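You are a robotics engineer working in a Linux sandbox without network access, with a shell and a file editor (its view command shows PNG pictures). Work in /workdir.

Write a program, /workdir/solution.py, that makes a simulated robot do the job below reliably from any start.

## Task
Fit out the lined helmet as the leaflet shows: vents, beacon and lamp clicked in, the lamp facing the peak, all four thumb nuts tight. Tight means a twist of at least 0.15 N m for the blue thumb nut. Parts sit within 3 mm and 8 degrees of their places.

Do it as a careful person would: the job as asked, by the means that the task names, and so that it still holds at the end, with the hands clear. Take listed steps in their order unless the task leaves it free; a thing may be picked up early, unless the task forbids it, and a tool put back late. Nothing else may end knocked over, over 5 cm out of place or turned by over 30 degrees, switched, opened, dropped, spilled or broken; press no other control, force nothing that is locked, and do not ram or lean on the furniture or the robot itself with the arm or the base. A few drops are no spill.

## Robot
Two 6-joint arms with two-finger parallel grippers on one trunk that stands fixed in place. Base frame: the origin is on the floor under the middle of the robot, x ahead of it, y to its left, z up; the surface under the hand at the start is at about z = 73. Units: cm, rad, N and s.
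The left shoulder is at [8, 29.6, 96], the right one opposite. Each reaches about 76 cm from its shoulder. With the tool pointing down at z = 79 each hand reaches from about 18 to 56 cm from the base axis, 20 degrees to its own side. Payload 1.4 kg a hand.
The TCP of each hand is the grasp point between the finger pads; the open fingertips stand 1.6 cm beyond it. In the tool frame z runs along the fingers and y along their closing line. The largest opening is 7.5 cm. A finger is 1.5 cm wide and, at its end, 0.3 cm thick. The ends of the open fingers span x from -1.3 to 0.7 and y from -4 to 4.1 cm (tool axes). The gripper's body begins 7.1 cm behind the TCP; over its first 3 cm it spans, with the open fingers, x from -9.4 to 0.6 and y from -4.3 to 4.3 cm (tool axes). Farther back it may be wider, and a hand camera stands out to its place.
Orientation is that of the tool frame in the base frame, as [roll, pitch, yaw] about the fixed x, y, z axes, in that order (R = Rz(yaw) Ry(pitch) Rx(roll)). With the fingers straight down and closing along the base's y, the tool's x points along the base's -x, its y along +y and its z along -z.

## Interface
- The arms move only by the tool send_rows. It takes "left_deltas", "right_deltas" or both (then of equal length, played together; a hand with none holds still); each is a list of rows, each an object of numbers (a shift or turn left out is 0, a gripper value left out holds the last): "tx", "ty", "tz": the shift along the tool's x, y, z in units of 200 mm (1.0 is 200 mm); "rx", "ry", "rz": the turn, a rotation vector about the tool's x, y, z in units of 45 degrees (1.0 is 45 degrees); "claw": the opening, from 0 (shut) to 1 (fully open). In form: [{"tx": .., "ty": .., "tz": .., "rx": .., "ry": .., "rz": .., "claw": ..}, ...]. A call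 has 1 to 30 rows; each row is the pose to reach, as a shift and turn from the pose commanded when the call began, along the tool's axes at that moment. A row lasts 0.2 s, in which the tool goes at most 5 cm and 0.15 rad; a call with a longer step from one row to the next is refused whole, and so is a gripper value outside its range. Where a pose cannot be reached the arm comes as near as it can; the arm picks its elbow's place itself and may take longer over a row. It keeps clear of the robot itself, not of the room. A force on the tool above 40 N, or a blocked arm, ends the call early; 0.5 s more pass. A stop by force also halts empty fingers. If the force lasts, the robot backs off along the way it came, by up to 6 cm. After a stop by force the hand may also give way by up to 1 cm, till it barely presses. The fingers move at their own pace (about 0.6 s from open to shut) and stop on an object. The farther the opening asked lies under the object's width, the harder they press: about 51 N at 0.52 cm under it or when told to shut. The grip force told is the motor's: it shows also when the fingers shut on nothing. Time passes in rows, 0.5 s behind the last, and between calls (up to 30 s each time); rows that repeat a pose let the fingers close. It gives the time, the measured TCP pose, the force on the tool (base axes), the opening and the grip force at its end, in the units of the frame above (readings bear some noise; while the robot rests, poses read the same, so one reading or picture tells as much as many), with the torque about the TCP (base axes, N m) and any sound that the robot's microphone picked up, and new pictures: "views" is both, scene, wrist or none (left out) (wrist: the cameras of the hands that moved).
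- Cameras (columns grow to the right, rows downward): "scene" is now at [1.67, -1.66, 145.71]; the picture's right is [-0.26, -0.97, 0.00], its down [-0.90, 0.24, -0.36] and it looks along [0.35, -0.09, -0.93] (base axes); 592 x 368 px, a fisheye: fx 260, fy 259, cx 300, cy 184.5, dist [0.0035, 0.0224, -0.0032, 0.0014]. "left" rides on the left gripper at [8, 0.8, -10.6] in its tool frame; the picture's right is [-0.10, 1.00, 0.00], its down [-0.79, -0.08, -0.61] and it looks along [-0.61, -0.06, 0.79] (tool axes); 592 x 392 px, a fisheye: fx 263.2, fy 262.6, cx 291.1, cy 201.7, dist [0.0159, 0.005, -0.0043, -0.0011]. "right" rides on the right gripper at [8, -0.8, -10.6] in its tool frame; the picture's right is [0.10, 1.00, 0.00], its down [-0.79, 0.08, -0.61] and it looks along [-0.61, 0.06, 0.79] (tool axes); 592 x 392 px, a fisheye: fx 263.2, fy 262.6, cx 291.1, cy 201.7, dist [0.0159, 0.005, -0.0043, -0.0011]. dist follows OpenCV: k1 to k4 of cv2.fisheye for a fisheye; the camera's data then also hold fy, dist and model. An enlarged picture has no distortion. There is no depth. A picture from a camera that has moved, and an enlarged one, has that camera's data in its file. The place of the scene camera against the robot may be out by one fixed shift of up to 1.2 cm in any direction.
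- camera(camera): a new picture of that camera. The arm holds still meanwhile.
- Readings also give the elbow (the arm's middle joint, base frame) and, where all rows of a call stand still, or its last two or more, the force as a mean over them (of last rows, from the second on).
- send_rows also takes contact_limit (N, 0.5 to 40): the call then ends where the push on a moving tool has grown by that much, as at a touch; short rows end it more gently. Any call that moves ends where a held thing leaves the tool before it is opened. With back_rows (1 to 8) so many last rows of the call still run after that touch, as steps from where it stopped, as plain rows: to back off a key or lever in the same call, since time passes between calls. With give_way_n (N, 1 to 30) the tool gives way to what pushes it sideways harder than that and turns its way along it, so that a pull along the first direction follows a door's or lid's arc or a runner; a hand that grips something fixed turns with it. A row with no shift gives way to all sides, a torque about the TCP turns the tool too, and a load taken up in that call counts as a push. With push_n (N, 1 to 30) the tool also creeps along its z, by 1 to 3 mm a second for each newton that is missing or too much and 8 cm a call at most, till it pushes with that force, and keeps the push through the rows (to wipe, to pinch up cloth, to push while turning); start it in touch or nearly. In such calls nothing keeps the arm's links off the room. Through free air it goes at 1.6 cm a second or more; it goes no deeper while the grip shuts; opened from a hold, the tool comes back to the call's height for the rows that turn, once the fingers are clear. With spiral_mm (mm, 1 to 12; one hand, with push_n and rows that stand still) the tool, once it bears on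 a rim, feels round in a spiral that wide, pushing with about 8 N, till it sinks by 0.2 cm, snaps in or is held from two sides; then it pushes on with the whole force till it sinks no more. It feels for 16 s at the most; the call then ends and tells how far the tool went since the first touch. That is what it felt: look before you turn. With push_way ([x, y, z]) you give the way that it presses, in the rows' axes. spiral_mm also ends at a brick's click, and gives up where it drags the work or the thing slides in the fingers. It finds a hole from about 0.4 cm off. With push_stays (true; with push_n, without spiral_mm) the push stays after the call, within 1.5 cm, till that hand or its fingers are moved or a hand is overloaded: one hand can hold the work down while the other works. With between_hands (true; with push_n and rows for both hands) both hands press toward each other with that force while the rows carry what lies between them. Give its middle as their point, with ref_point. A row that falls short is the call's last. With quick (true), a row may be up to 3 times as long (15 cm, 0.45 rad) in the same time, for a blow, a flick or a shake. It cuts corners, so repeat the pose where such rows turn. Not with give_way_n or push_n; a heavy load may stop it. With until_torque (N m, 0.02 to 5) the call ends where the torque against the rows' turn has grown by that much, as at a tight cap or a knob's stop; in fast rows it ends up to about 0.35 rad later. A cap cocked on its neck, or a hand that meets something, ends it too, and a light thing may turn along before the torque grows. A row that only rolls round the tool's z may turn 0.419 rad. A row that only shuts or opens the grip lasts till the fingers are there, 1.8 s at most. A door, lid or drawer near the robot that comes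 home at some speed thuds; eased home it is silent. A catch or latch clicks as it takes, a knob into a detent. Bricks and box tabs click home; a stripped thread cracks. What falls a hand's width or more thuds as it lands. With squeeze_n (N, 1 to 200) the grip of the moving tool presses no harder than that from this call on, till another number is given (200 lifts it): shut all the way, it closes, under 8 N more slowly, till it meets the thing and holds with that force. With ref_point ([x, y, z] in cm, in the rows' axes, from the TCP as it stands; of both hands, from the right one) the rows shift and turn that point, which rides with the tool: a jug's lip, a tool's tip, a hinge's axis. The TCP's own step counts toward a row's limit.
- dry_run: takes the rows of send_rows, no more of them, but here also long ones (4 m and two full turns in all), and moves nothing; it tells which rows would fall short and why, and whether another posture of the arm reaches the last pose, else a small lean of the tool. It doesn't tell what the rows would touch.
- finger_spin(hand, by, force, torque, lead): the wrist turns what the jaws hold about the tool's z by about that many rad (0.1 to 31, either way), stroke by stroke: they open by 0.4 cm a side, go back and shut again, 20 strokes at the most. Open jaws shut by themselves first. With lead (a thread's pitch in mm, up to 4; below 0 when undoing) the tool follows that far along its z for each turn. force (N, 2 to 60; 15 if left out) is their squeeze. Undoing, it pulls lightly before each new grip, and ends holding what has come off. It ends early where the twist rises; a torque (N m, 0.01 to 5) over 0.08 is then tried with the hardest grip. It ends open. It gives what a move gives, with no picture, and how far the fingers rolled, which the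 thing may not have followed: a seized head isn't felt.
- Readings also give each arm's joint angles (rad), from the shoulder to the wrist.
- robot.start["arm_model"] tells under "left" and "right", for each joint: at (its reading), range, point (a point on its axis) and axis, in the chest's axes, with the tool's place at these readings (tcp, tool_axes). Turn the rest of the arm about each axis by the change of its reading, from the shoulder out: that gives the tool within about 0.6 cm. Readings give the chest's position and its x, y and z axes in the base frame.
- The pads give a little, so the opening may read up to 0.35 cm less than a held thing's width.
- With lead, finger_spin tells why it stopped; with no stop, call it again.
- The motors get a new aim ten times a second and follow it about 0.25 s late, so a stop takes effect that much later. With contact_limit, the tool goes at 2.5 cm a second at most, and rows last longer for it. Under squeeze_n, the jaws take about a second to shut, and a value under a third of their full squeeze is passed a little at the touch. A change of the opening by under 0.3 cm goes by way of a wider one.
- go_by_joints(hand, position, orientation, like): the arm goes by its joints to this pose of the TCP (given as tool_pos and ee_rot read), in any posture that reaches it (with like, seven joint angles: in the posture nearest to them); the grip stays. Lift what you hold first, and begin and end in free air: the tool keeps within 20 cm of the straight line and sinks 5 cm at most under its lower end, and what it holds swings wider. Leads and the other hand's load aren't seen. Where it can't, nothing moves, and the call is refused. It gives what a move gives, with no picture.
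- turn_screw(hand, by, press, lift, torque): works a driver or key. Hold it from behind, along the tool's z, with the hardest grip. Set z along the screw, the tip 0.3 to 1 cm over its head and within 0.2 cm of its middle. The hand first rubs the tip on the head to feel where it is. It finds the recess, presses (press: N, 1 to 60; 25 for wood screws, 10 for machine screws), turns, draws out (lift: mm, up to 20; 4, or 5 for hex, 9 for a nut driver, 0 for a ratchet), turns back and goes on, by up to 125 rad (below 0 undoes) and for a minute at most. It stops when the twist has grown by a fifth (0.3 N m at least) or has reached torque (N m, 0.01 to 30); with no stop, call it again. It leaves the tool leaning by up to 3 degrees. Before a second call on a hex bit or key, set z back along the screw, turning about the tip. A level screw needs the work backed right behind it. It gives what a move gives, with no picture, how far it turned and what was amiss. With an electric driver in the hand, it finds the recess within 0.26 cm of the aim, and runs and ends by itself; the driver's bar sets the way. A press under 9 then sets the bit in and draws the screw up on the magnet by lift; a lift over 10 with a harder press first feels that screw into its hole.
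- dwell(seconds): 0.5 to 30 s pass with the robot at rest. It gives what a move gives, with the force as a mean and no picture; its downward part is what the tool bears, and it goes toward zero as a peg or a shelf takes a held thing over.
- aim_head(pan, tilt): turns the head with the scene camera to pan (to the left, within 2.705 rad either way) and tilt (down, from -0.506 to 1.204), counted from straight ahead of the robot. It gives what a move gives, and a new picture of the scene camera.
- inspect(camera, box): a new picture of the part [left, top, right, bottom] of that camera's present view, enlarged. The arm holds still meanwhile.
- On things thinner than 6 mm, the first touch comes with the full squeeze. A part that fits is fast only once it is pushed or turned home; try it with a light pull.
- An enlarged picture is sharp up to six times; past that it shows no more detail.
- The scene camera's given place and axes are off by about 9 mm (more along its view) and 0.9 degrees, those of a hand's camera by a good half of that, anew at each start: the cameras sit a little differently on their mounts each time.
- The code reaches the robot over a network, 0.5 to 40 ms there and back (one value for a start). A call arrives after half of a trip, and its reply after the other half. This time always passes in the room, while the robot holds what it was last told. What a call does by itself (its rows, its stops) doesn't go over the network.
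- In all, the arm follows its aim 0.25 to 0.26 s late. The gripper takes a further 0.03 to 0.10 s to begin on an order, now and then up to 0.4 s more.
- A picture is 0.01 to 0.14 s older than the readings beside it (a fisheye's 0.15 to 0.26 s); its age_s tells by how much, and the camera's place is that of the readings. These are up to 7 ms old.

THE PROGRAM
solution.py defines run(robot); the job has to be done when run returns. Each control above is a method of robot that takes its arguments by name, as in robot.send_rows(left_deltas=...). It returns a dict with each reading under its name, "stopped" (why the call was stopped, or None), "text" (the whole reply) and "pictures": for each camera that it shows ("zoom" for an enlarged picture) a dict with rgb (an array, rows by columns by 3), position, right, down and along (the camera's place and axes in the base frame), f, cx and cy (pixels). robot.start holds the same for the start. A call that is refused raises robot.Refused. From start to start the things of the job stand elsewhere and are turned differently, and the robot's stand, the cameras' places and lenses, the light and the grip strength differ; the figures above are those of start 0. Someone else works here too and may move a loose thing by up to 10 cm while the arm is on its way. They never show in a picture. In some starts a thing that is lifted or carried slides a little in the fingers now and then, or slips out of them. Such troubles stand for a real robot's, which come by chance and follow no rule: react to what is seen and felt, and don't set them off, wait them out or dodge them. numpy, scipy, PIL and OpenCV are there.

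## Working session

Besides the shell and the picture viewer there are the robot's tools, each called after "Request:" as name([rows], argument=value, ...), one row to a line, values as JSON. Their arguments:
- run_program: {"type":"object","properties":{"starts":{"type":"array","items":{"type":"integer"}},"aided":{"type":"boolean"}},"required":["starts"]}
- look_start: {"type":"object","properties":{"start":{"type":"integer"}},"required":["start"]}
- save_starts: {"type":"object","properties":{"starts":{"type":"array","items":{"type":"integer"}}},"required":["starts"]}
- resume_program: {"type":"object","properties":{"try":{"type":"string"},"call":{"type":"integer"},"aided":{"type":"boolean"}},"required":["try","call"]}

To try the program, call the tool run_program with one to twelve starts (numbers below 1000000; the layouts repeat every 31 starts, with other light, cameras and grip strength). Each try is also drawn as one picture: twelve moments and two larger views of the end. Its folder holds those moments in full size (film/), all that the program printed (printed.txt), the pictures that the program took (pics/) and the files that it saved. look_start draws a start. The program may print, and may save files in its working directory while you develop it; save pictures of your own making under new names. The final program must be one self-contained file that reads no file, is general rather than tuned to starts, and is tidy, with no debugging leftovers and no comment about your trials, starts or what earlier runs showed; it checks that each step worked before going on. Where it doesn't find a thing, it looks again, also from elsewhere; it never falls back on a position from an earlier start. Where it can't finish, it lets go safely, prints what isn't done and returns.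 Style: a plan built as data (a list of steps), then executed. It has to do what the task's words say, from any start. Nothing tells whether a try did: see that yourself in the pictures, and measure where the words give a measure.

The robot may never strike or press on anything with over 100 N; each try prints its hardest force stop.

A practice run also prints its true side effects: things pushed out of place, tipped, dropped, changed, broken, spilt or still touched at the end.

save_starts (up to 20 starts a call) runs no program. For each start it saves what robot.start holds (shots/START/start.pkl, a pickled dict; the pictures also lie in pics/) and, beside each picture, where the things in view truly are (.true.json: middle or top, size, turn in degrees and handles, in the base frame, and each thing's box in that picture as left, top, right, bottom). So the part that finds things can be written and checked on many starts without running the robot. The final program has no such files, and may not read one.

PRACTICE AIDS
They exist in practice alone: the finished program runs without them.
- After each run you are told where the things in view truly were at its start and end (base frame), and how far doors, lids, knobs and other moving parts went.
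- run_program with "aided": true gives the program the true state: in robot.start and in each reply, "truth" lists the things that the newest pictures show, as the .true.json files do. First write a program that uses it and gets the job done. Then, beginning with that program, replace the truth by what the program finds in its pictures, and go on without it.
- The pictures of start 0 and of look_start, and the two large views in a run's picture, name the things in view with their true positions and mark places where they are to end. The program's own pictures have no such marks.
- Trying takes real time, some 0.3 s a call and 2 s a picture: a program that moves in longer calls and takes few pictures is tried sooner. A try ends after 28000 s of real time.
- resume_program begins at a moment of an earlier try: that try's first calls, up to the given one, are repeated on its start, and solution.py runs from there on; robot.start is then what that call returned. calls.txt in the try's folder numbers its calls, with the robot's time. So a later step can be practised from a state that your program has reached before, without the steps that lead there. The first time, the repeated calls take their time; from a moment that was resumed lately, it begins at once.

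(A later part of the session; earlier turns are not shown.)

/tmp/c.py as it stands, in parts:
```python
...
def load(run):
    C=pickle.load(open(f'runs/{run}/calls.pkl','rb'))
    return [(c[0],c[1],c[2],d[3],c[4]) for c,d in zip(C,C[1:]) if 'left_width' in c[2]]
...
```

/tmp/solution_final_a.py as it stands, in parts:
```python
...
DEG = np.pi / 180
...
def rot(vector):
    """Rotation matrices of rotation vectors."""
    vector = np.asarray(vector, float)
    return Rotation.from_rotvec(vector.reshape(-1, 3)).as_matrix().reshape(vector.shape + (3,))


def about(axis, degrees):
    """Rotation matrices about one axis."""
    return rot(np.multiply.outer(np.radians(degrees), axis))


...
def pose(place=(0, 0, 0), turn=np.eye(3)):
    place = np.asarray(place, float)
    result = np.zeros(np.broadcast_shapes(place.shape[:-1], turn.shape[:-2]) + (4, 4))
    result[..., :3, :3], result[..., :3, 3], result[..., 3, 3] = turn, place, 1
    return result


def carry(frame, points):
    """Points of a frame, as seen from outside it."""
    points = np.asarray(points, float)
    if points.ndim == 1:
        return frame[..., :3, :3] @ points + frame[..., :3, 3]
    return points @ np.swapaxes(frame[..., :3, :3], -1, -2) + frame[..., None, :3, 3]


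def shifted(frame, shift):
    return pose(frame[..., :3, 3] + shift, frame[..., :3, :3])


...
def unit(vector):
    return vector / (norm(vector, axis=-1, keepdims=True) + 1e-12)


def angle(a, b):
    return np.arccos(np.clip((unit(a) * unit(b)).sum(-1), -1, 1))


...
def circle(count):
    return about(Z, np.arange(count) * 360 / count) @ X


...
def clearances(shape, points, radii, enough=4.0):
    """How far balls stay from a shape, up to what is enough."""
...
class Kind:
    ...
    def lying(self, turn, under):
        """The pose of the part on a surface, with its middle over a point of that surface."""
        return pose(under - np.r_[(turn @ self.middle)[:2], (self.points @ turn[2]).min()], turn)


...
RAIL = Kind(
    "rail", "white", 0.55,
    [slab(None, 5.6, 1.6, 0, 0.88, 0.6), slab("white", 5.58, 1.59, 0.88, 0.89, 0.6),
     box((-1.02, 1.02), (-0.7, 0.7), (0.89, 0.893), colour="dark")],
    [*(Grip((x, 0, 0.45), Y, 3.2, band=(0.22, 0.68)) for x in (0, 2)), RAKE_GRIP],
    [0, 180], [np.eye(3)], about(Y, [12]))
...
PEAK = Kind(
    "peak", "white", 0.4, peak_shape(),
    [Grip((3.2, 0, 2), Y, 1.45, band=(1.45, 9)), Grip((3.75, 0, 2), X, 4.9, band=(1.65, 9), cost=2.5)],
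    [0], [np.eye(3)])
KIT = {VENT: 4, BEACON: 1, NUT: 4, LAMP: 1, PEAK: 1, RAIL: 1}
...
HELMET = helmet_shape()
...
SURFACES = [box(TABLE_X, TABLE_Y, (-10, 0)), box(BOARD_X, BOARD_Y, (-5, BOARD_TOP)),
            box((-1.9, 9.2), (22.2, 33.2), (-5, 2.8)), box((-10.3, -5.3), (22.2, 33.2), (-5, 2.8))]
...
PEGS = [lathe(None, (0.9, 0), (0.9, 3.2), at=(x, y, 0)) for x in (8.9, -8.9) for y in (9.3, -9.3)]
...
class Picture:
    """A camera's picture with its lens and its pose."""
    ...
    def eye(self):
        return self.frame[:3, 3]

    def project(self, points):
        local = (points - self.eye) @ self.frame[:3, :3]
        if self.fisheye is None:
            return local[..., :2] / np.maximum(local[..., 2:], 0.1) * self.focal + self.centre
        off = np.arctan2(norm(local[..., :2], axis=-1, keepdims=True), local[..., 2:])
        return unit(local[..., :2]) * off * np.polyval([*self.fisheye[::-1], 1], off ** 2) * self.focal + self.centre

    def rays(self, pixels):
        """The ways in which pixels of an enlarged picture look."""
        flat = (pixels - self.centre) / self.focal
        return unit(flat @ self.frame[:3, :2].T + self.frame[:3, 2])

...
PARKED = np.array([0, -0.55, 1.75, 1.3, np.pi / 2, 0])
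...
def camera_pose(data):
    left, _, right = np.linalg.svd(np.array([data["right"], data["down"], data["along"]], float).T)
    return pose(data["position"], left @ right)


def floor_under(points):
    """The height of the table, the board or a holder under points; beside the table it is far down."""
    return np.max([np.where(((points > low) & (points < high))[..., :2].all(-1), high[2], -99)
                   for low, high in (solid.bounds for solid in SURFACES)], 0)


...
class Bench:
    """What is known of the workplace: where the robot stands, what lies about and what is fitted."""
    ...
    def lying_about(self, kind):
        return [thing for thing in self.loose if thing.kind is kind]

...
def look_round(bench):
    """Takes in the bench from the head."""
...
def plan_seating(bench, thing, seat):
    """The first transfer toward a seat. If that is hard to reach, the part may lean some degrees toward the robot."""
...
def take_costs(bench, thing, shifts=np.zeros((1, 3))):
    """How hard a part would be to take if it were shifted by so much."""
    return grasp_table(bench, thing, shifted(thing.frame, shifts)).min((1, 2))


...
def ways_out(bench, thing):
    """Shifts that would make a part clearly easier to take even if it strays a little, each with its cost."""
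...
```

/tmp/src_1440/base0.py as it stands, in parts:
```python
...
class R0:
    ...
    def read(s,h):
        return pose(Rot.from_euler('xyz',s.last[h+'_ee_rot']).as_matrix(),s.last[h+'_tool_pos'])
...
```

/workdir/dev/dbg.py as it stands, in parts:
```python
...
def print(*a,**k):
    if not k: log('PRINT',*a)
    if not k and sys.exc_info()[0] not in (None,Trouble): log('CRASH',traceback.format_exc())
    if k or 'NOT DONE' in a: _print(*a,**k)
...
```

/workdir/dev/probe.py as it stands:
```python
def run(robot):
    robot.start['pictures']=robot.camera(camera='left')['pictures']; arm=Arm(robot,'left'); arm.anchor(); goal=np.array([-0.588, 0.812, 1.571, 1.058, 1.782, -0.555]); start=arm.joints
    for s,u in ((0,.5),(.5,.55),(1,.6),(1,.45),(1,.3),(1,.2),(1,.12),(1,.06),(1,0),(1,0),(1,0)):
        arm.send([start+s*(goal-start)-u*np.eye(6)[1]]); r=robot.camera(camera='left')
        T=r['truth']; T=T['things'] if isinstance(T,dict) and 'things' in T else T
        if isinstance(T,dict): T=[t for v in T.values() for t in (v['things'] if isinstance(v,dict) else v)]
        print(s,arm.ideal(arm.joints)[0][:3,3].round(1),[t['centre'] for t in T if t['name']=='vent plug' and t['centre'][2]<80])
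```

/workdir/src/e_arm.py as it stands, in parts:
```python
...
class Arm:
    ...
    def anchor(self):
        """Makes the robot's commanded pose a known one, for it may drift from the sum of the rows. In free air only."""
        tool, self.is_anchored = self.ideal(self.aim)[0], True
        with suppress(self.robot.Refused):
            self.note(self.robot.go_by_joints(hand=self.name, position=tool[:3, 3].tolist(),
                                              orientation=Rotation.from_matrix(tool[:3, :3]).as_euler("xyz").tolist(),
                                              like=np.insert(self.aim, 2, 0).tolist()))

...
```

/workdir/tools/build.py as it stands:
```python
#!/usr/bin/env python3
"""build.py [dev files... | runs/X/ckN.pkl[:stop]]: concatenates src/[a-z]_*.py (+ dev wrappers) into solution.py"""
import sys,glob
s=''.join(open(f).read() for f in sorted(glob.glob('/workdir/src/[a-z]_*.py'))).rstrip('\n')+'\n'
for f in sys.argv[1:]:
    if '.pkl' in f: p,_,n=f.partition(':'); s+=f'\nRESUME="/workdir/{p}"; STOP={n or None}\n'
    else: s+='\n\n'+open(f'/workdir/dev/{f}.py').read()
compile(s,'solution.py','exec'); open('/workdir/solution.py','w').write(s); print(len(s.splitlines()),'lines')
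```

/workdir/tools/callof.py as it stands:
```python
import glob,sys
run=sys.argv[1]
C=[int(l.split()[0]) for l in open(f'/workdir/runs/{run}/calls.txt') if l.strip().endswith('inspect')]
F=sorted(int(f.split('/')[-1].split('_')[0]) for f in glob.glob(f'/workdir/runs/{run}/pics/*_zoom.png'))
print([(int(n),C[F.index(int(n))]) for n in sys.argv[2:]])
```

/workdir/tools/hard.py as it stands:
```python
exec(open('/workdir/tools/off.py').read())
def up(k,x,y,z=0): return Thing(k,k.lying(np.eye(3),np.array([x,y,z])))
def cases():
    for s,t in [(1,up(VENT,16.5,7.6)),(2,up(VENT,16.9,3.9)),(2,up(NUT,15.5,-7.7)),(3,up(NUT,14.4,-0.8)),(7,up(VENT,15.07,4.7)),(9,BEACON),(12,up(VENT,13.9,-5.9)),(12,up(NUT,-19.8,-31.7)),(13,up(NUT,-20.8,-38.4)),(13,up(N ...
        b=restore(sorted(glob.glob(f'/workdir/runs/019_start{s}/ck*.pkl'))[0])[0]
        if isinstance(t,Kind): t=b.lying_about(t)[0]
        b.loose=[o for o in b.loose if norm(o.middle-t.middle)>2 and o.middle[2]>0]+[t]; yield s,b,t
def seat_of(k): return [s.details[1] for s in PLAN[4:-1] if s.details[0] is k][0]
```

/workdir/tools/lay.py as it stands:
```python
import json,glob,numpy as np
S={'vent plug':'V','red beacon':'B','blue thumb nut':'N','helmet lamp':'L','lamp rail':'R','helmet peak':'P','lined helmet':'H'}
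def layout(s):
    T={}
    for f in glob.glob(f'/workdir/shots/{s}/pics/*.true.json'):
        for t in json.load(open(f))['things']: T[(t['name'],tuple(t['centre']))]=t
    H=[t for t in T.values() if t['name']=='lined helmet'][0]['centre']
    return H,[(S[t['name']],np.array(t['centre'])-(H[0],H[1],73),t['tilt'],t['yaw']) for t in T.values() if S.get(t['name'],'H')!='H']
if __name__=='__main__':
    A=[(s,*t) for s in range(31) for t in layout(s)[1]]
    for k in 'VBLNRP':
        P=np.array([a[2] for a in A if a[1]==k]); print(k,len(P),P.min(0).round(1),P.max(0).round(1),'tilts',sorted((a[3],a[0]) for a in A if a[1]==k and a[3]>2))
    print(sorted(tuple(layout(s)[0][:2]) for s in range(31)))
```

```bash
cd /workdir; sed -i "s/    H=\[t for t in T.values() if t\['name'\]=='lined helmet'\]\[0\]\['centre'\]/    H=([t['centre'] for t in T.values() if t['name']=='lined helmet']+[np.add(t['centre'],(2.5,2,0)).tolist() for t in T.values() if 'board' in t['name']]+[None])[0]\n    if H is None: return (0,0,0),[]/" tools/lay.py; python3 tools/lay.py | sed 's/, /,/g'; python3 - <<'E'
import sys; sys.path.insert(0,'/workdir/tools')
from lay import *
for s in range(31):
    H,T=layout(s)
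    o=[f"{k}{p[0]:.1f},{p[1]:.1f},{p[2]:.1f}t{t}y{y:.0f}" for k,p,t,y in T if 2<t<178 and k in 'RPL']
    if o: print(s,H[:2],*o)
E
```

```text
V 112 [-20.9  -5.9   0.9] [17.  40.8  2.5] tilts [(13,20),(13,25),(15,6),(54,3),(54,6),(54,9),(54,18),(54,24),(61,21),(62,27),(62,30),(90,7),(90,14),(90,26),(180,2),(180,3),(180,21),(180,23),(180,30)]
B 30 [-17.2   2.2   1.4] [28.3 41.2  2.9] tilts [(42,1),(42,24),(90,2),(90,9),(90,10),(90,19),(90,22),(90,26),(100,7),(158,12)]
L 30 [-21.2   1.4   1.7] [17.2 41.5  3.2] tilts [(10,20),(33,23),(90,0),(90,14),(90,16),(90,26),(90,30)]
N 118 [-21.1 -46.1   0.7] [9.8 0.5 1.9] tilts [(48,6),(90,3),(90,8),(90,8),(90,17),(90,21),(90,22),(90,23),(180,26)]
R 30 [-20.3 -48.5   0.4] [ 7.  -8.   1.6] tilts [(9,0),(9,15),(13,22),(14,4),(14,14),(15,9),(25,25),(25,27),(26,30)]
P 30 [-16.  -45.3   1.5] [  7.  -20.4   2.7] tilts [(7,25),(7,28)]
[(0,0),(37.5,-10.0),(37.5,0.0),(37.5,10.0),(42.5,-10.0),(42.5,-5.0),(42.5,-5.0),(42.5,-5.0),(42.5,-5.0),(42.5,0.0),(42.5,5.0),(42.5,5.0),(42.5,10.0),(42.5,10.0),(42.5,10.0),(47.5,-10.0),(47.5,-5.0),(47.5,-5.0),(47.5,0.0),(47.5,0.0),(47.5,5.0),(47.5,5.0),(47.5,5.0),(47.5,5.0),(47.5,10.0),(52.5,-5.0),(52.5,-5.0),(52.5,-5.0),(52.5,-5.0),(52.5,5.0),(57.5,-10.0)]
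0 [42.5, 10.0] R0.5,-41.8,1.4t9y-87 L-21.2,15.1,1.9t90y-119
4 [47.5, 5.0] R-19.0,-19.4,1.3t14y71
9 [52.5, 5.0] R1.9,-40.4,1.6t15y32
14 [57.5, -10.0] R-18.8,-34.1,1.3t14y112 L-21.0,2.9,1.7t90y-87
15 [37.5, 0.0] R-5.7,-42.0,1.3t9y-88
16 [47.5, 0.0] L-4.8,41.5,1.9t90y82
20 [52.5, -5.0] L-1.7,35.1,3.2t10y127
22 [52.5, -5.0] R-3.5,-41.2,1.4t13y148
23 [42.5, 10.0] L2.0,39.5,1.9t33y166
25 [42.5, 0.0] R1.5,-41.3,1.1t25y0 P-16.0,-42.2,2.2t7y173
26 [47.5, 5.0] L17.2,27.7,1.7t90y122
27 [47.5, -10.0] R-18.8,-29.4,1.1t25y-90
28 [42.5, 5.0] P3.8,-40.2,2.5t7y172
30 [42.5, 5.0] R-18.2,-19.8,1.4t26y96 L-14.5,24.5,2.9t90y117
```

```bash
cd /workdir && python3 tools/build.py && cat > tools/replay.py <<'E'
exec(open('/workdir/tools/hard.py').read())
def load_pic(f):
    d=json.load(open(f[:-3]+'json')); d['rgb']=cv2.imread(f)[...,::-1]; return d
class Replay(Fake):
    "answers scene-camera calls of the first look_round from a run's saved pictures (nearest zoom)"
    def __init__(s,run):
        F=sorted(glob.glob(f'/workdir/runs/{run}/pics/*.png'),key=lambda f:int(f.split('/')[-1].split('_')[0]))
        s.scene=load_pic([f for f in F if 'scene' in f][2]); s.z=[d for d in (load_pic(f) for f in [f for f in F if 'zoom' in f][:40]) if norm(np.subtract(d['position'],s.scene['position']))<1]
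    def aim_head(s,**k): return {'pictures':{'scene':s.scene}}
    camera=dwell=aim_head
    def inspect(s,camera,box):
        w=Picture(s.scene,camera_pose(s.scene))
        def err(d):
            p=Picture(d,camera_pose(d)); u=w.project(p.eye+50*p.rays(np.array([[0,.5],[.5,0],[1,.5],[.5,1]])*p.size)); return norm(u[[0,1,2,3],[0,1,0,1]]-box)
        return {'pictures':{'zoom':min(s.z,key=err)}}
def desc(t): T=t.frame; return f"{t.kind.name} {t.middle} tilt {angle(T[:3,2],Z)/DEG:.0f} yaw {np.arctan2(T[1,0],T[0,0])/DEG:.0f}"
def first_look(run):
    b=Bench(Replay(run))
    for a in b.arms: a.joints=a.aim=PARKED
    look_round(b); return b
E
cat > /tmp/t.py <<'E'
exec(open('/workdir/tools/replay.py').read())
for s in (25,27,30,28,22):
    b=first_look(f'032_start{s}')
    for t in b.lying_about(RAIL)+b.lying_about(PEAK):
        print(s,desc(t),t.is_exact,'take',take_costs(b,t),'seat',plan_seating(b,t,seat_of(t.kind)).cost,'ways',ways_out(b,t)[:2] if take_costs(b,t)[0]>3.5 else '')
E
OMP_NUM_THREADS=1 python3 /tmp/t.py
```

```text
2296 lines
25 rail [  1.45 -41.23   1.13] tilt 25 yaw 0 True take [inf] seat inf ways [(3.4474333789528897, array([ -0., -20.,   0.]))]
25 peak [-16.01 -42.15   2.19] tilt 7 yaw 173 True take [0.08] seat 3.304757343644985 ways 
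27 rail [-18.85 -29.43   1.09] tilt 24 yaw 90 True take [inf] seat inf ways [(1.4704129611482897, array([-2.75,  0.  ,  0.  ])), (1.4867094610908422, array([-2.77, -1.6 ,  0.  ]))]
27 peak [ -1.09 -34.51   2.71] tilt 0 yaw -101 True take [0.] seat 0.033316253076453944 ways 
30 rail [-18.43 -19.77   1.64] tilt 1 yaw 96 True take [0.67] seat 0.7175212036480917 ways 
30 peak [  4.93 -28.21   2.74] tilt 1 yaw -90 True take [0.] seat 1.453065206607137 ways 
28 rail [-11.93 -48.33   0.46] tilt 0 yaw 31 True take [0.74] seat 1.8997222574662005 ways 
28 peak [  3.75 -40.19   2.54] tilt 7 yaw 171 True take [0.06] seat 3.985572410767386 ways 
22 rail [ -3.51 -41.17   1.35] tilt 13 yaw -32 True take [0.16] seat 5.349013478960287 ways 
22 peak [  6.9  -26.38   2.71] tilt 0 yaw -172 True take [0.09] seat 3.6173498441751497 ways 
```

```bash
cd /workdir && ls tools dev && cat > tools/gen.py <<'E'
"random rest poses of parts on the bench (pivoting about the contacts, as with high friction)"
exec(open('/workdir/tools/replay.py').read())
from scipy.spatial import Delaunay
COM={'vent':(0,0,.33),'beacon':(0,0,.95),'thumb nut':(0,0,.83),'lamp':(.1,0,1.45),'rail':(0,0,.44),'peak':(3,0,1.2)}
RANGE={'vent':((-21,18),(-6,41)),'beacon':((-21,20),(0,41)),'lamp':((-21,18),(0,42)),'thumb nut':((-21,15),(-46,1)),'rail':((-20,9),(-49,-15)),'peak':((-17,9),(-46,-20))}
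@cache
def skin(kind):
    P=[]; h=max(.12,kind.radius/30)
    for s in kind.shape:
        if s.is_mark and kind.name!='peak': continue
        for tri in s.points[ConvexHull(s.points,qhull_options='QJ').simplices]:
            n=int(max(norm(tri-np.roll(tri,1,0),axis=1))/h)+1
            w=np.array([(i,j,n-i-j) for i in range(n+1) for j in range(n+1-i)])/n; P.append(w@tri)
    P=np.concatenate(P); return np.r_[kind.points,P[np.unique((P/h).round(),axis=0,return_index=True)[1]]]
def settle(kind,T):
    P=skin(kind); c=np.array(COM[kind.name],float); last=None; step=2*DEG
    for it in range(400):
        W=carry(T,P); f=floor_under(W).clip(0); g=W[:,2]-f
        for _ in range(6 if it else 0):
            if g.min()>-.25: break
            w=W[g.argmin()]; s=[s for s in SURFACES if s.bounds[1][2]==f[g.argmin()] and ((w>s.bounds[0])&(w<s.bounds[1]))[:2].all()]
            if not s or f[g.argmin()]==0: break
            d=s[0].faces@np.r_[w,1]; k=d.argmax(); T=shifted(T,s[0].faces[k,:3]*(.003-d[k])); W=carry(T,P); f=floor_under(W).clip(0); g=W[:,2]-f
        T=shifted(T,-g.min()*Z); W=W-g.min()*Z; C=W[g<g.min()+.012]; m=carry(T,c)
        hull=cv2.convexHull((C[:,:2]-m[:2]).astype(np.float32),returnPoints=False)[:,0]; H=C[hull]
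        if len(H)>2 and cv2.pointPolygonTest((H[:,:2]-m[:2]).astype(np.float32),(0,0),True)>-.02: break
        A,B=H,np.roll(H,-1,0); t=np.clip(((m-A)[:,:2]*(B-A)[:,:2]).sum(1)/(((B-A)[:,:2]**2).sum(1)+1e-9),0,1); N=A+(B-A)*t[:,None]
        p=N[norm((N-m)[:,:2],axis=1).argmin()]
        if norm((p-m)[:2])<.03: break
        ax=unit(np.cross(Z,m-p))
        step=step*.6 if last is not None and ax@last<-.3 else min(2*DEG,step*1.15)
        if step<.02*DEG: break
        last=ax; T=pose(p)@pose(turn=rot(ax*step))@pose(-p)@T
    return T
def sample(kind,rng,edge=False):
    while True:
        x,y=(rng.uniform(*r) for r in RANGE[kind.name]); p=np.array([x,y,0])
        if edge and np.ptp(floor_under(p+.8*kind.radius*circle(12)).clip(0))==0: continue
        turn=about(Z,rng.uniform(0,360))@(np.eye(3) if rng.random()<.65 else kind.rests[rng.integers(len(kind.rests))])
        if kind.name=='rail' and edge and rng.random()<.5: turn=about(Z,90*rng.integers(4)+rng.normal(0,8))
        T=settle(kind,kind.lying(turn,p+4*Z))
        if clearances(PEGS+HELMET[:1],carry(T,kind.points),0).min()>.3 and carry(T,kind.middle)[0]>-21.3: return T
if __name__=='__main__':
    rng=np.random.default_rng(1); out=[]
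    for kind in KIT:
        for n in range(80):
            T=sample(kind,rng,n%2); out.append((kind.name,T,(rng.choice([37.5,42.5,42.5,47.5,47.5,52.5,57.5]),rng.choice([-10,-5,0,5,10]))))
        print(kind.name,sorted(round(angle(o[1][:3,2],Z)/DEG) for o in out[-80:] if angle(o[1][:3,2],Z)>2*DEG),flush=True)
    pickle.dump(out,open('/workdir/cases.pkl','wb'))
E
time OMP_NUM_THREADS=1 python3 tools/gen.py | sed 's/, /,/g'
```

```text
dev:
dbg.py
probe.py
t1.py
t10.py
t2.py
t3.py
t4.py
t5.py
t6.py
t7.py
t8.py
t9.py

tools:
ba.py
ba2.py
ba3.py
board.py
body.py
body2.py
build.py
callof.py
cam.py
carve.py
chroma.py
data.py
dims.py
ed.py
feas.py
fing.py
hard.py
kin1.py
lay.py
lg.sh
lint.py
mont.py
off.py
plot.py
press.py
replay.py
seats.py
slice.py
stiff.py
stud.py
sum.sh
vis.py
vent [14,14,14,14,14,15,15,30,45,54,54,54,54,57,59,59,62,66,70,72,72,72,74,76,88,89,90,90,90,90,90,90,90,127,127,136,148,180,180,180,180]
beacon [41,41,41,41,41,41,41,41,41,41,41,41,41,41,41,41,42,66,73,89,90,90,90,90,90,90,90,90,90,90,90,90,91,101,113,144]
thumb nut [29,30,30,30,30,42,50,50,50,50,54,56,60,61,63,63,64,64,66,67,67,68,90,90,90,90,90,90,90,90,90,90,90,90,90,91,91,91,119,180,180,180,180]
lamp [3,9,10,10,12,15,15,21,40,41,41,42,42,42,43,43,44,46,48,51,56,61,65,65,68,89,90,90,90,90,90,90,90,90,90,90,90,90,90,90,90,90,90,91,98,101,132,137,148,169,180,180,180,180,180,180,180]
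peak [2,2,2,2,2,2,2,2,2,2,2,2,2,2,2,2,2,2,2,2,2,2,2,2,2,2,2,2,2,2,2,2,2,2,2,3,3,3,3,3,3,3,3,4,5,5,6,6,6,6,7,8,8,8,8,8,8,8,9,9,9,9,9,9,9,9,9,9,9,9,10,11,11,12,12,13]
rail [7,7,9,9,9,9,10,10,11,11,11,11,11,12,12,13,13,13,14,15,18,21,22,26,30]
real	0m4.155s
user	0m4.088s
sys	0m0.068s
```

```bash
cd /workdir && ls && wc -l src/*.py && cat tools/gen.py && cat tools/replay.py
```

```text
cases.pkl
dev
old
pics
runs
shots
solution.py
src
start0
tmp
tools
    99 src/a_geometry.py
    94 src/b_shapes.py
    93 src/base0.py
   193 src/c_things.py
   232 src/d_vision.py
   357 src/e_arm.py
   353 src/f_bench.py
   317 src/g_plan.py
   285 src/h_skills.py
   199 src/i_fitting.py
   167 src/j_job.py
  2389 total
"random rest poses of parts on the bench (pivoting about the contacts, as with high friction)"
exec(open('/workdir/tools/replay.py').read())
from scipy.spatial import Delaunay
COM={'vent':(0,0,.33),'beacon':(0,0,.95),'thumb nut':(0,0,.83),'lamp':(.1,0,1.45),'rail':(0,0,.44),'peak':(3,0,1.2)}
RANGE={'vent':((-21,18),(-6,41)),'beacon':((-21,20),(0,41)),'lamp':((-21,18),(0,42)),'thumb nut':((-21,15),(-46,1)),'rail':((-20,9),(-49,-15)),'peak':((-17,9),(-46,-20))}
@cache
def skin(kind):
    P=[]; h=max(.12,kind.radius/30)
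    for s in kind.shape:
        if s.is_mark and kind.name!='peak': continue
        for tri in s.points[ConvexHull(s.points,qhull_options='QJ').simplices]:
            n=int(max(norm(tri-np.roll(tri,1,0),axis=1))/h)+1
            w=np.array([(i,j,n-i-j) for i in range(n+1) for j in range(n+1-i)])/n; P.append(w@tri)
    P=np.concatenate(P); return np.r_[kind.points,P[np.unique((P/h).round(),axis=0,return_index=True)[1]]]
def settle(kind,T):
    P=skin(kind); c=np.array(COM[kind.name],float); last=None; step=2*DEG
    for it in range(400):
        W=carry(T,P); f=floor_under(W).clip(0); g=W[:,2]-f
        for _ in range(6 if it else 0):
            if g.min()>-.25: break
            w=W[g.argmin()]; s=[s for s in SURFACES if s.bounds[1][2]==f[g.argmin()] and ((w>s.bounds[0])&(w<s.bounds[1]))[:2].all()]
            if not s or f[g.argmin()]==0: break
            d=s[0].faces@np.r_[w,1]; k=d.argmax(); T=shifted(T,s[0].faces[k,:3]*(.003-d[k])); W=carry(T,P); f=floor_under(W).clip(0); g=W[:,2]-f
        T=shifted(T,-g.min()*Z); W=W-g.min()*Z; C=W[g<g.min()+.012]; m=carry(T,c)
        hull=cv2.convexHull((C[:,:2]-m[:2]).astype(np.float32),returnPoints=False)[:,0]; H=C[hull]
        if len(H)>2 and cv2.pointPolygonTest((H[:,:2]-m[:2]).astype(np.float32),(0,0),True)>-.02: break
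        A,B=H,np.roll(H,-1,0); t=np.clip(((m-A)[:,:2]*(B-A)[:,:2]).sum(1)/(((B-A)[:,:2]**2).sum(1)+1e-9),0,1); N=A+(B-A)*t[:,None]
        p=N[norm((N-m)[:,:2],axis=1).argmin()]
        if norm((p-m)[:2])<.03: break
        ax=unit(np.cross(Z,m-p))
        step=step*.6 if last is not None and ax@last<-.3 else min(2*DEG,step*1.15)
        if step<.02*DEG: break
        last=ax; T=pose(p)@pose(turn=rot(ax*step))@pose(-p)@T
    return T
def sample(kind,rng,edge=False):
    while True:
        x,y=(rng.uniform(*r) for r in RANGE[kind.name]); p=np.array([x,y,0])
        if edge and np.ptp(floor_under(p+.8*kind.radius*circle(12)).clip(0))==0: continue
        turn=about(Z,rng.uniform(0,360))@(np.eye(3) if rng.random()<.65 else kind.rests[rng.integers(len(kind.rests))])
        if kind.name=='rail' and edge and rng.random()<.5: turn=about(Z,90*rng.integers(4)+rng.normal(0,8))
        T=settle(kind,kind.lying(turn,p+4*Z))
        if clearances(PEGS+HELMET[:1],carry(T,kind.points),0).min()>.3 and carry(T,kind.middle)[0]>-21.3: return T
if __name__=='__main__':
    rng=np.random.default_rng(1); out=[]
    for kind in KIT:
        for n in range(80):
            T=sample(kind,rng,n%2); out.append((kind.name,T,(rng.choice([37.5,42.5,42.5,47.5,47.5,52.5,57.5]),rng.choice([-10,-5,0,5,10]))))
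        print(kind.name,sorted(round(angle(o[1][:3,2],Z)/DEG) for o in out[-80:] if angle(o[1][:3,2],Z)>2*DEG),flush=True)
    pickle.dump(out,open('/workdir/cases.pkl','wb'))
exec(open('/workdir/tools/hard.py').read())
def load_pic(f):
    d=json.load(open(f[:-3]+'json')); d['rgb']=cv2.imread(f)[...,::-1]; return d
class Replay(Fake):
    "answers scene-camera calls of the first look_round from a run's saved pictures (nearest zoom)"
    def __init__(s,run):
        F=sorted(glob.glob(f'/workdir/runs/{run}/pics/*.png'),key=lambda f:int(f.split('/')[-1].split('_')[0]))
        s.scene=load_pic([f for f in F if 'scene' in f][2]); s.z=[d for d in (load_pic(f) for f in [f for f in F if 'zoom' in f][:40]) if norm(np.subtract(d['position'],s.scene['position']))<1]
    def aim_head(s,**k): return {'pictures':{'scene':s.scene}}
    camera=dwell=aim_head
    def inspect(s,camera,box):
        w=Picture(s.scene,camera_pose(s.scene))
        def err(d):
            p=Picture(d,camera_pose(d)); u=w.project(p.eye+50*p.rays(np.array([[0,.5],[.5,0],[1,.5],[.5,1]])*p.size)); return norm(u[[0,1,2,3],[0,1,0,1]]-box)
        return {'pictures':{'zoom':min(s.z,key=err)}}
def desc(t): T=t.frame; return f"{t.kind.name} {t.middle} tilt {angle(T[:3,2],Z)/DEG:.0f} yaw {np.arctan2(T[1,0],T[0,0])/DEG:.0f}"
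def first_look(run):
    b=Bench(Replay(run))
    for a in b.arms: a.joints=a.aim=PARKED
    look_round(b); return b
```

```bash
cd /workdir && cat src/c_things.py
```

```text
# ---------------------------------------------------------------------------- the kit and the bench

@dataclass
class Grip:
    """Two opposite sides by which a part can be held.

    The fingertips stay within the band, a span of heights in the part, and the pads may stop short of the centre.
    A grip that does not fit only serves to turn the part over or to fetch it out of a tight spot.
    """
    centre: tuple
    closing: np.ndarray
    width: float
    band: tuple = (-9, 9)
    fits: bool = True
    cost: float = 0
    short: float = 0


class Kind:
    """A sort of part. Its own origin lies in the face that comes to rest on the helmet.

    Spins are the turns about z that leave it the same, rests the ways in which it lies on a
    table, the first of them upright, and leans other ways in which it may be propped up.
    The vivid shape leaves out the dark pieces, which are lost against the helmet.
    """

    def __init__(self, name, colour, weight, shape, grips, spins, rests, leans=()):
        self.name, self.colour, self.weight, self.shape, self.grips = name, colour, weight, shape, grips
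        self.spins, self.rests, self.is_round = about(Z, spins), np.array(rests), len(spins) > 2
        self.points = np.concatenate([solid.points for solid in shape])
        self.hull, self.samples = Solid(colour, self.points), self.points[::7]
        self.vivid = [Solid(None, solid.points) if solid.colour == "dark" and not solid.is_mark else solid
                      for solid in shape]
        self.middle = (self.points.min(0) + self.points.max(0)) / 2
        self.radius = norm(self.points - self.middle, axis=1).max()
        faces = shape[0].faces
        self.partings = np.array([faces[(solid.points @ faces[:, :3].T + faces[:, 3]).min(0).argmax()]
                                  for solid in shape])
        self.resting = [turn for rest in rests for turn in self.headings(rest)]
        self.leaning = [self.headings(lean) for lean in [rests[0], *leans]]

    def headings(self, rest, step=15):
        """A way of lying, turned every way on the table."""
        if self.is_round and abs(rest[2, 2]) > 0.999:
            return rest[None]
        return about(Z, range(0, 360, step)) @ rest

    def like(self, turn, other):
        """Of all turns that look the same as one, the nearest to another."""
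        if self.is_round:
            return tipped(other[:, 2], turn[:, 2]) @ other
        return max(turn @ self.spins, key=lambda spun: np.trace(spun.T @ other))

    def difference(self, turn, other):
        return norm(rotvec(self.like(turn, other) @ other.T))

    def topple(self, turn):
        """The least turn that brings the part to rest on a flat surface."""
        ups = self.rests[:, 2]
        if self.is_round:
            ups = np.c_[np.outer(norm(ups[:, :2], axis=1), unit(turn[2, :2])), ups[:, 2]]
        return tipped(turn @ ups[(ups @ turn[2]).argmax()], Z)

    def lying(self, turn, under):
        """The pose of the part on a surface, with its middle over a point of that surface."""
        return pose(under - np.r_[(turn @ self.middle)[:2], (self.points @ turn[2]).min()], turn)


@dataclass(eq=False)
class Thing:
    """A part at a pose. The pose is exact if the scene camera gave it, for that knows no errors of the arms.

    A part on the helmet is fast once it has snapped in or is screwed tight.
    """
    kind: Kind
    frame: np.ndarray
    is_exact: bool = False
    is_fast: bool = False

    @property
    def middle(self):
        return carry(self.frame, self.kind.middle)

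    @property
    def shape(self):
        return moved(self.kind.shape, self.frame)

    @property
    def hull(self):
        return self.kind.hull.moved(self.frame)

    def touches(self, point):
        return clearances([self.hull], point[None], 0)[0] < 0.6


def peak_shape():
    def plate(points):
        return Solid("white", np.r_[points, points - 0.01 * Z])

    shape = []
    for y in (3.8, -3.8):
        shape += [lathe(None, (1.1, 0), (1.1, 1.2), at=(0, y, 0)), *discs((0, y, 1.2), ("white", 1.1), ("dark", 0.28))]
    s = np.linspace(-1, 1, 11)
    front = np.c_[8.5 - 2.05 * s ** 2 - 1.85 * s ** 4, 5.9 * s, np.full(11, 0.29)]
    shape.append(plate(np.r_[front, [(1.1, 4.8, 1.2), (1.1, -4.8, 1.2)]]))
    wing = np.array([(-0.08, 7.23, 0.35), (0.75, 6, 0.85), (4.6, 5.9, 0.29), (3.4, 4.9, 0.7), (1.1, 4.8, 1.2)])
    shape += [plate(points * (1, side, 1)) for side in (1, -1) for points in (wing[:4], wing[1:])]
    return shape + [cushion("white", (2.25, 0.66, 1.1), 0.15, (3.6, 0, 1.85))]


def askew(height, *widths):
    """Grips across a round part that are more and more aslant to its axis."""
    return [Grip((0, 0, height), about(X, 11 * k) @ Y, width, fits=False, cost=1.5 * k)
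            for k, width in enumerate(widths, 1)]


ROUND = range(0, 360, 15)
VENT = Kind(
    "vent", "orange", 0.1,
    [lathe("orange", (1.3, 0), (1.3, 0.95), (1.14, 1.1)), lathe("orange", (0.8, 0), (0.8, -0.68), (0.66, -0.8)),
     *glossy(discs((0, 0, 1.1), (None, 1.15), ("dark", 0.98), ("orange", 0.75), ("dark", 0.53), ("orange", 0.3)))],
    [Grip((0, 0, 0.5), Y, 2.6, band=(0.42, 0.8)), Grip((0, 0, 0.15), Z, 1.9, fits=False),
     Grip((0, 0, 0.7), Y, 2.6, band=(0.55, 0.5), fits=False, cost=1), *askew(0.6, 2.7)],
    ROUND, about(Y, [0, 54, 90, 180]), about(Y, [22, 120, 152]))
BEACON = Kind(
    "beacon", "red", 0.15,
    [lathe("dark", (1.4, 0), (1.4, 1.11)), lathe("dark", (0.6, 0), (0.6, -0.68), (0.48, -0.8)),
     lathe("red", (1.3, 1.11), (1.24, 1.9), (0.96, 2.35), (0.72, 2.52), (0, 2.61))],
    [Grip((0, 0, 0.7), Y, 2.8, band=(0.52, 1.3)), *askew(0.7, 2.9, 3)],
    ROUND, about(Y, [0, 42, 90]), about(Y, [20, 68, 104, 130, 158, 180]))
NUT = Kind(
    "thumb nut", "blue", 0.1,
    [lathe("blue", (1.07, 0.4), (1.07, 1.42)), lathe("blue", (0.74, 0), (0.74, 0.4)),
     lathe("bright blue", (1.04, 1.49), (1.04, 1.5)), *discs((0, 0, 1.5), ("dark", 0.28)),
     *discs((0, 0, 0), ("dark", 0.36), way=-1)],
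    [Grip((0, 0, 0.9), Y, 2.2, band=(0.35, 1.2)), Grip((0, 0, 0.75), Z, 1.5, fits=False),
     Grip((0, 0, 1.1), Y, 2.2, band=(0.8, 0.8), fits=False, cost=1), *askew(1.15, 2.3),
     Grip((0, 0, 0.9), Y, 2.2, band=(0.35, 1.2), fits=False, cost=2, short=0.6)],
    ROUND, about(Y, [0, 90, 48, 180]), about(Y, [22, 120, 152]))
LAMP = Kind(
    "lamp", "yellow", 0.4,
    [cushion("yellow", (1.58, 1.7, 1.5), 0.37, (-0.15, 0, 1.5)),
     box((-0.98, 0.98), (-0.58, 0.58), (-0.79, 0), colour="dark"),
     *moved([lathe("dark", (1.29, 1.43), (1.29, 2.13)), *discs((0, 0, 2.13), ("white", 1.08))],
            pose((0, 0, 1.56), about(Y, 90)))],
    [Grip((0, 0, 1.4), Y, 3.4), Grip((0.2, 0, 1.55), X, 3.85), Grip((0, 0, 1.1), Z, 3.8, fits=False)],
    [0], [*about(Y, [0, 90, 180, -90]), *about(X, [90, -90])], [*about(Y, [45, -50]), *about(X, [40, -40])])
RAKE_GRIP = Grip((-4, 0, 0.45), Y, 3.2, band=(0.22, 0.68), fits=False, cost=2)
RAIL = Kind(
    "rail", "white", 0.55,
    [slab(None, 5.6, 1.6, 0, 0.88, 0.6), slab("white", 5.58, 1.59, 0.88, 0.89, 0.6),
     box((-1.02, 1.02), (-0.7, 0.7), (0.89, 0.893), colour="dark")],
    [*(Grip((x, 0, 0.45), Y, 3.2, band=(0.22, 0.68)) for x in (0, 2)), RAKE_GRIP],
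    [0, 180], [np.eye(3)], about(Y, [12]))
RAIL.samples = np.array(list(product(np.linspace(-5.5, 5.5, 19), (-1.6, 1.6), (0, 0.88))))
PEAK = Kind(
    "peak", "white", 0.4, peak_shape(),
    [Grip((3.2, 0, 2), Y, 1.45, band=(1.45, 9)), Grip((3.75, 0, 2), X, 4.9, band=(1.65, 9), cost=2.5)],
    [0], [np.eye(3)])
KIT = {VENT: 4, BEACON: 1, NUT: 4, LAMP: 1, PEAK: 1, RAIL: 1}

ON_HELMET, SOCKET_HEIGHT = 12, 14.2
CROWN = np.array([0, 0, SOCKET_HEIGHT])
SOCKETS = [(x, y, 1.0) for x in (5.2, -5.2) for y in (-2.8, 3.2)] + [(0, 9.4, 0.8)]
STUDS = [(0, 4.2, 14.8, 16.6), (0, -4.2, 14.8, 16.6), (3.8, -9, 13, 15.1), (-3.8, -9, 13, 15.1)]


def helmet_shape():
    dome = [circle(24) * (11.1, 13.85, 0) * np.cos(up) ** 0.9 + Z * (1.2 + 12.9 * np.sin(up) ** 0.9)
            for up in np.linspace(0, 1.5, 8)]
    shape = [Solid(None, np.concatenate(dome)), lathe(None, (1.7, 8), (1.7, SOCKET_HEIGHT), at=(0, 9.4, 0))]
    shape += [slab(None, 1.7, 4.7, 9, SOCKET_HEIGHT, 1.69, at=(x, 0.2, 0)) for x in (5.2, -5.2)]
    for x, y, ring in SOCKETS:
        shape += discs((x, y, SOCKET_HEIGHT), ("white", ring + 0.085), ("dark", ring - 0.085))
    for x, y, foot, tip in STUDS:
        shape.append(lathe(None, (1.1, 7), (1.1, foot), at=(x, y, 0)))
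        shape.append(lathe(None, (0.27, foot), (0.27, tip), at=(x, y, 0)))
    return shape


HELMET = helmet_shape()
BOARD_X, BOARD_Y, BOARD_TOP = (-17.5, 12.5), (-40, 36), 1.2
TABLE_X, TABLE_Y = (-22.5, 57.5), (-62, 58)
SURFACES = [box(TABLE_X, TABLE_Y, (-10, 0)), box(BOARD_X, BOARD_Y, (-5, BOARD_TOP)),
            box((-1.9, 9.2), (22.2, 33.2), (-5, 2.8)), box((-10.3, -5.3), (22.2, 33.2), (-5, 2.8))]
FLOORS = [*SURFACES, box((-7.5, 7.5), (-15, 11.5), (13, SOCKET_HEIGHT))]
PEGS = [lathe(None, (0.9, 0), (0.9, 3.2), at=(x, y, 0)) for x in (8.9, -8.9) for y in (9.3, -9.3)]
WALLS = [box((-90, 90), (TABLE_Y[1], 90), (-10, 150)), box((TABLE_X[1], 90), (-150, 90), (-10, 150)),
         box((5, 90), (-150, TABLE_Y[0] - 3), (-10, 15))]
LEAFLET_FACE = np.array([(-9.65, 21, 0), (-9.65, -21, 0), (0, -21, 26.5), (0, 21, 26.5)])
LEAFLET = Solid(None, np.r_[LEAFLET_FACE, LEAFLET_FACE * (-1, 1, 1)])
```

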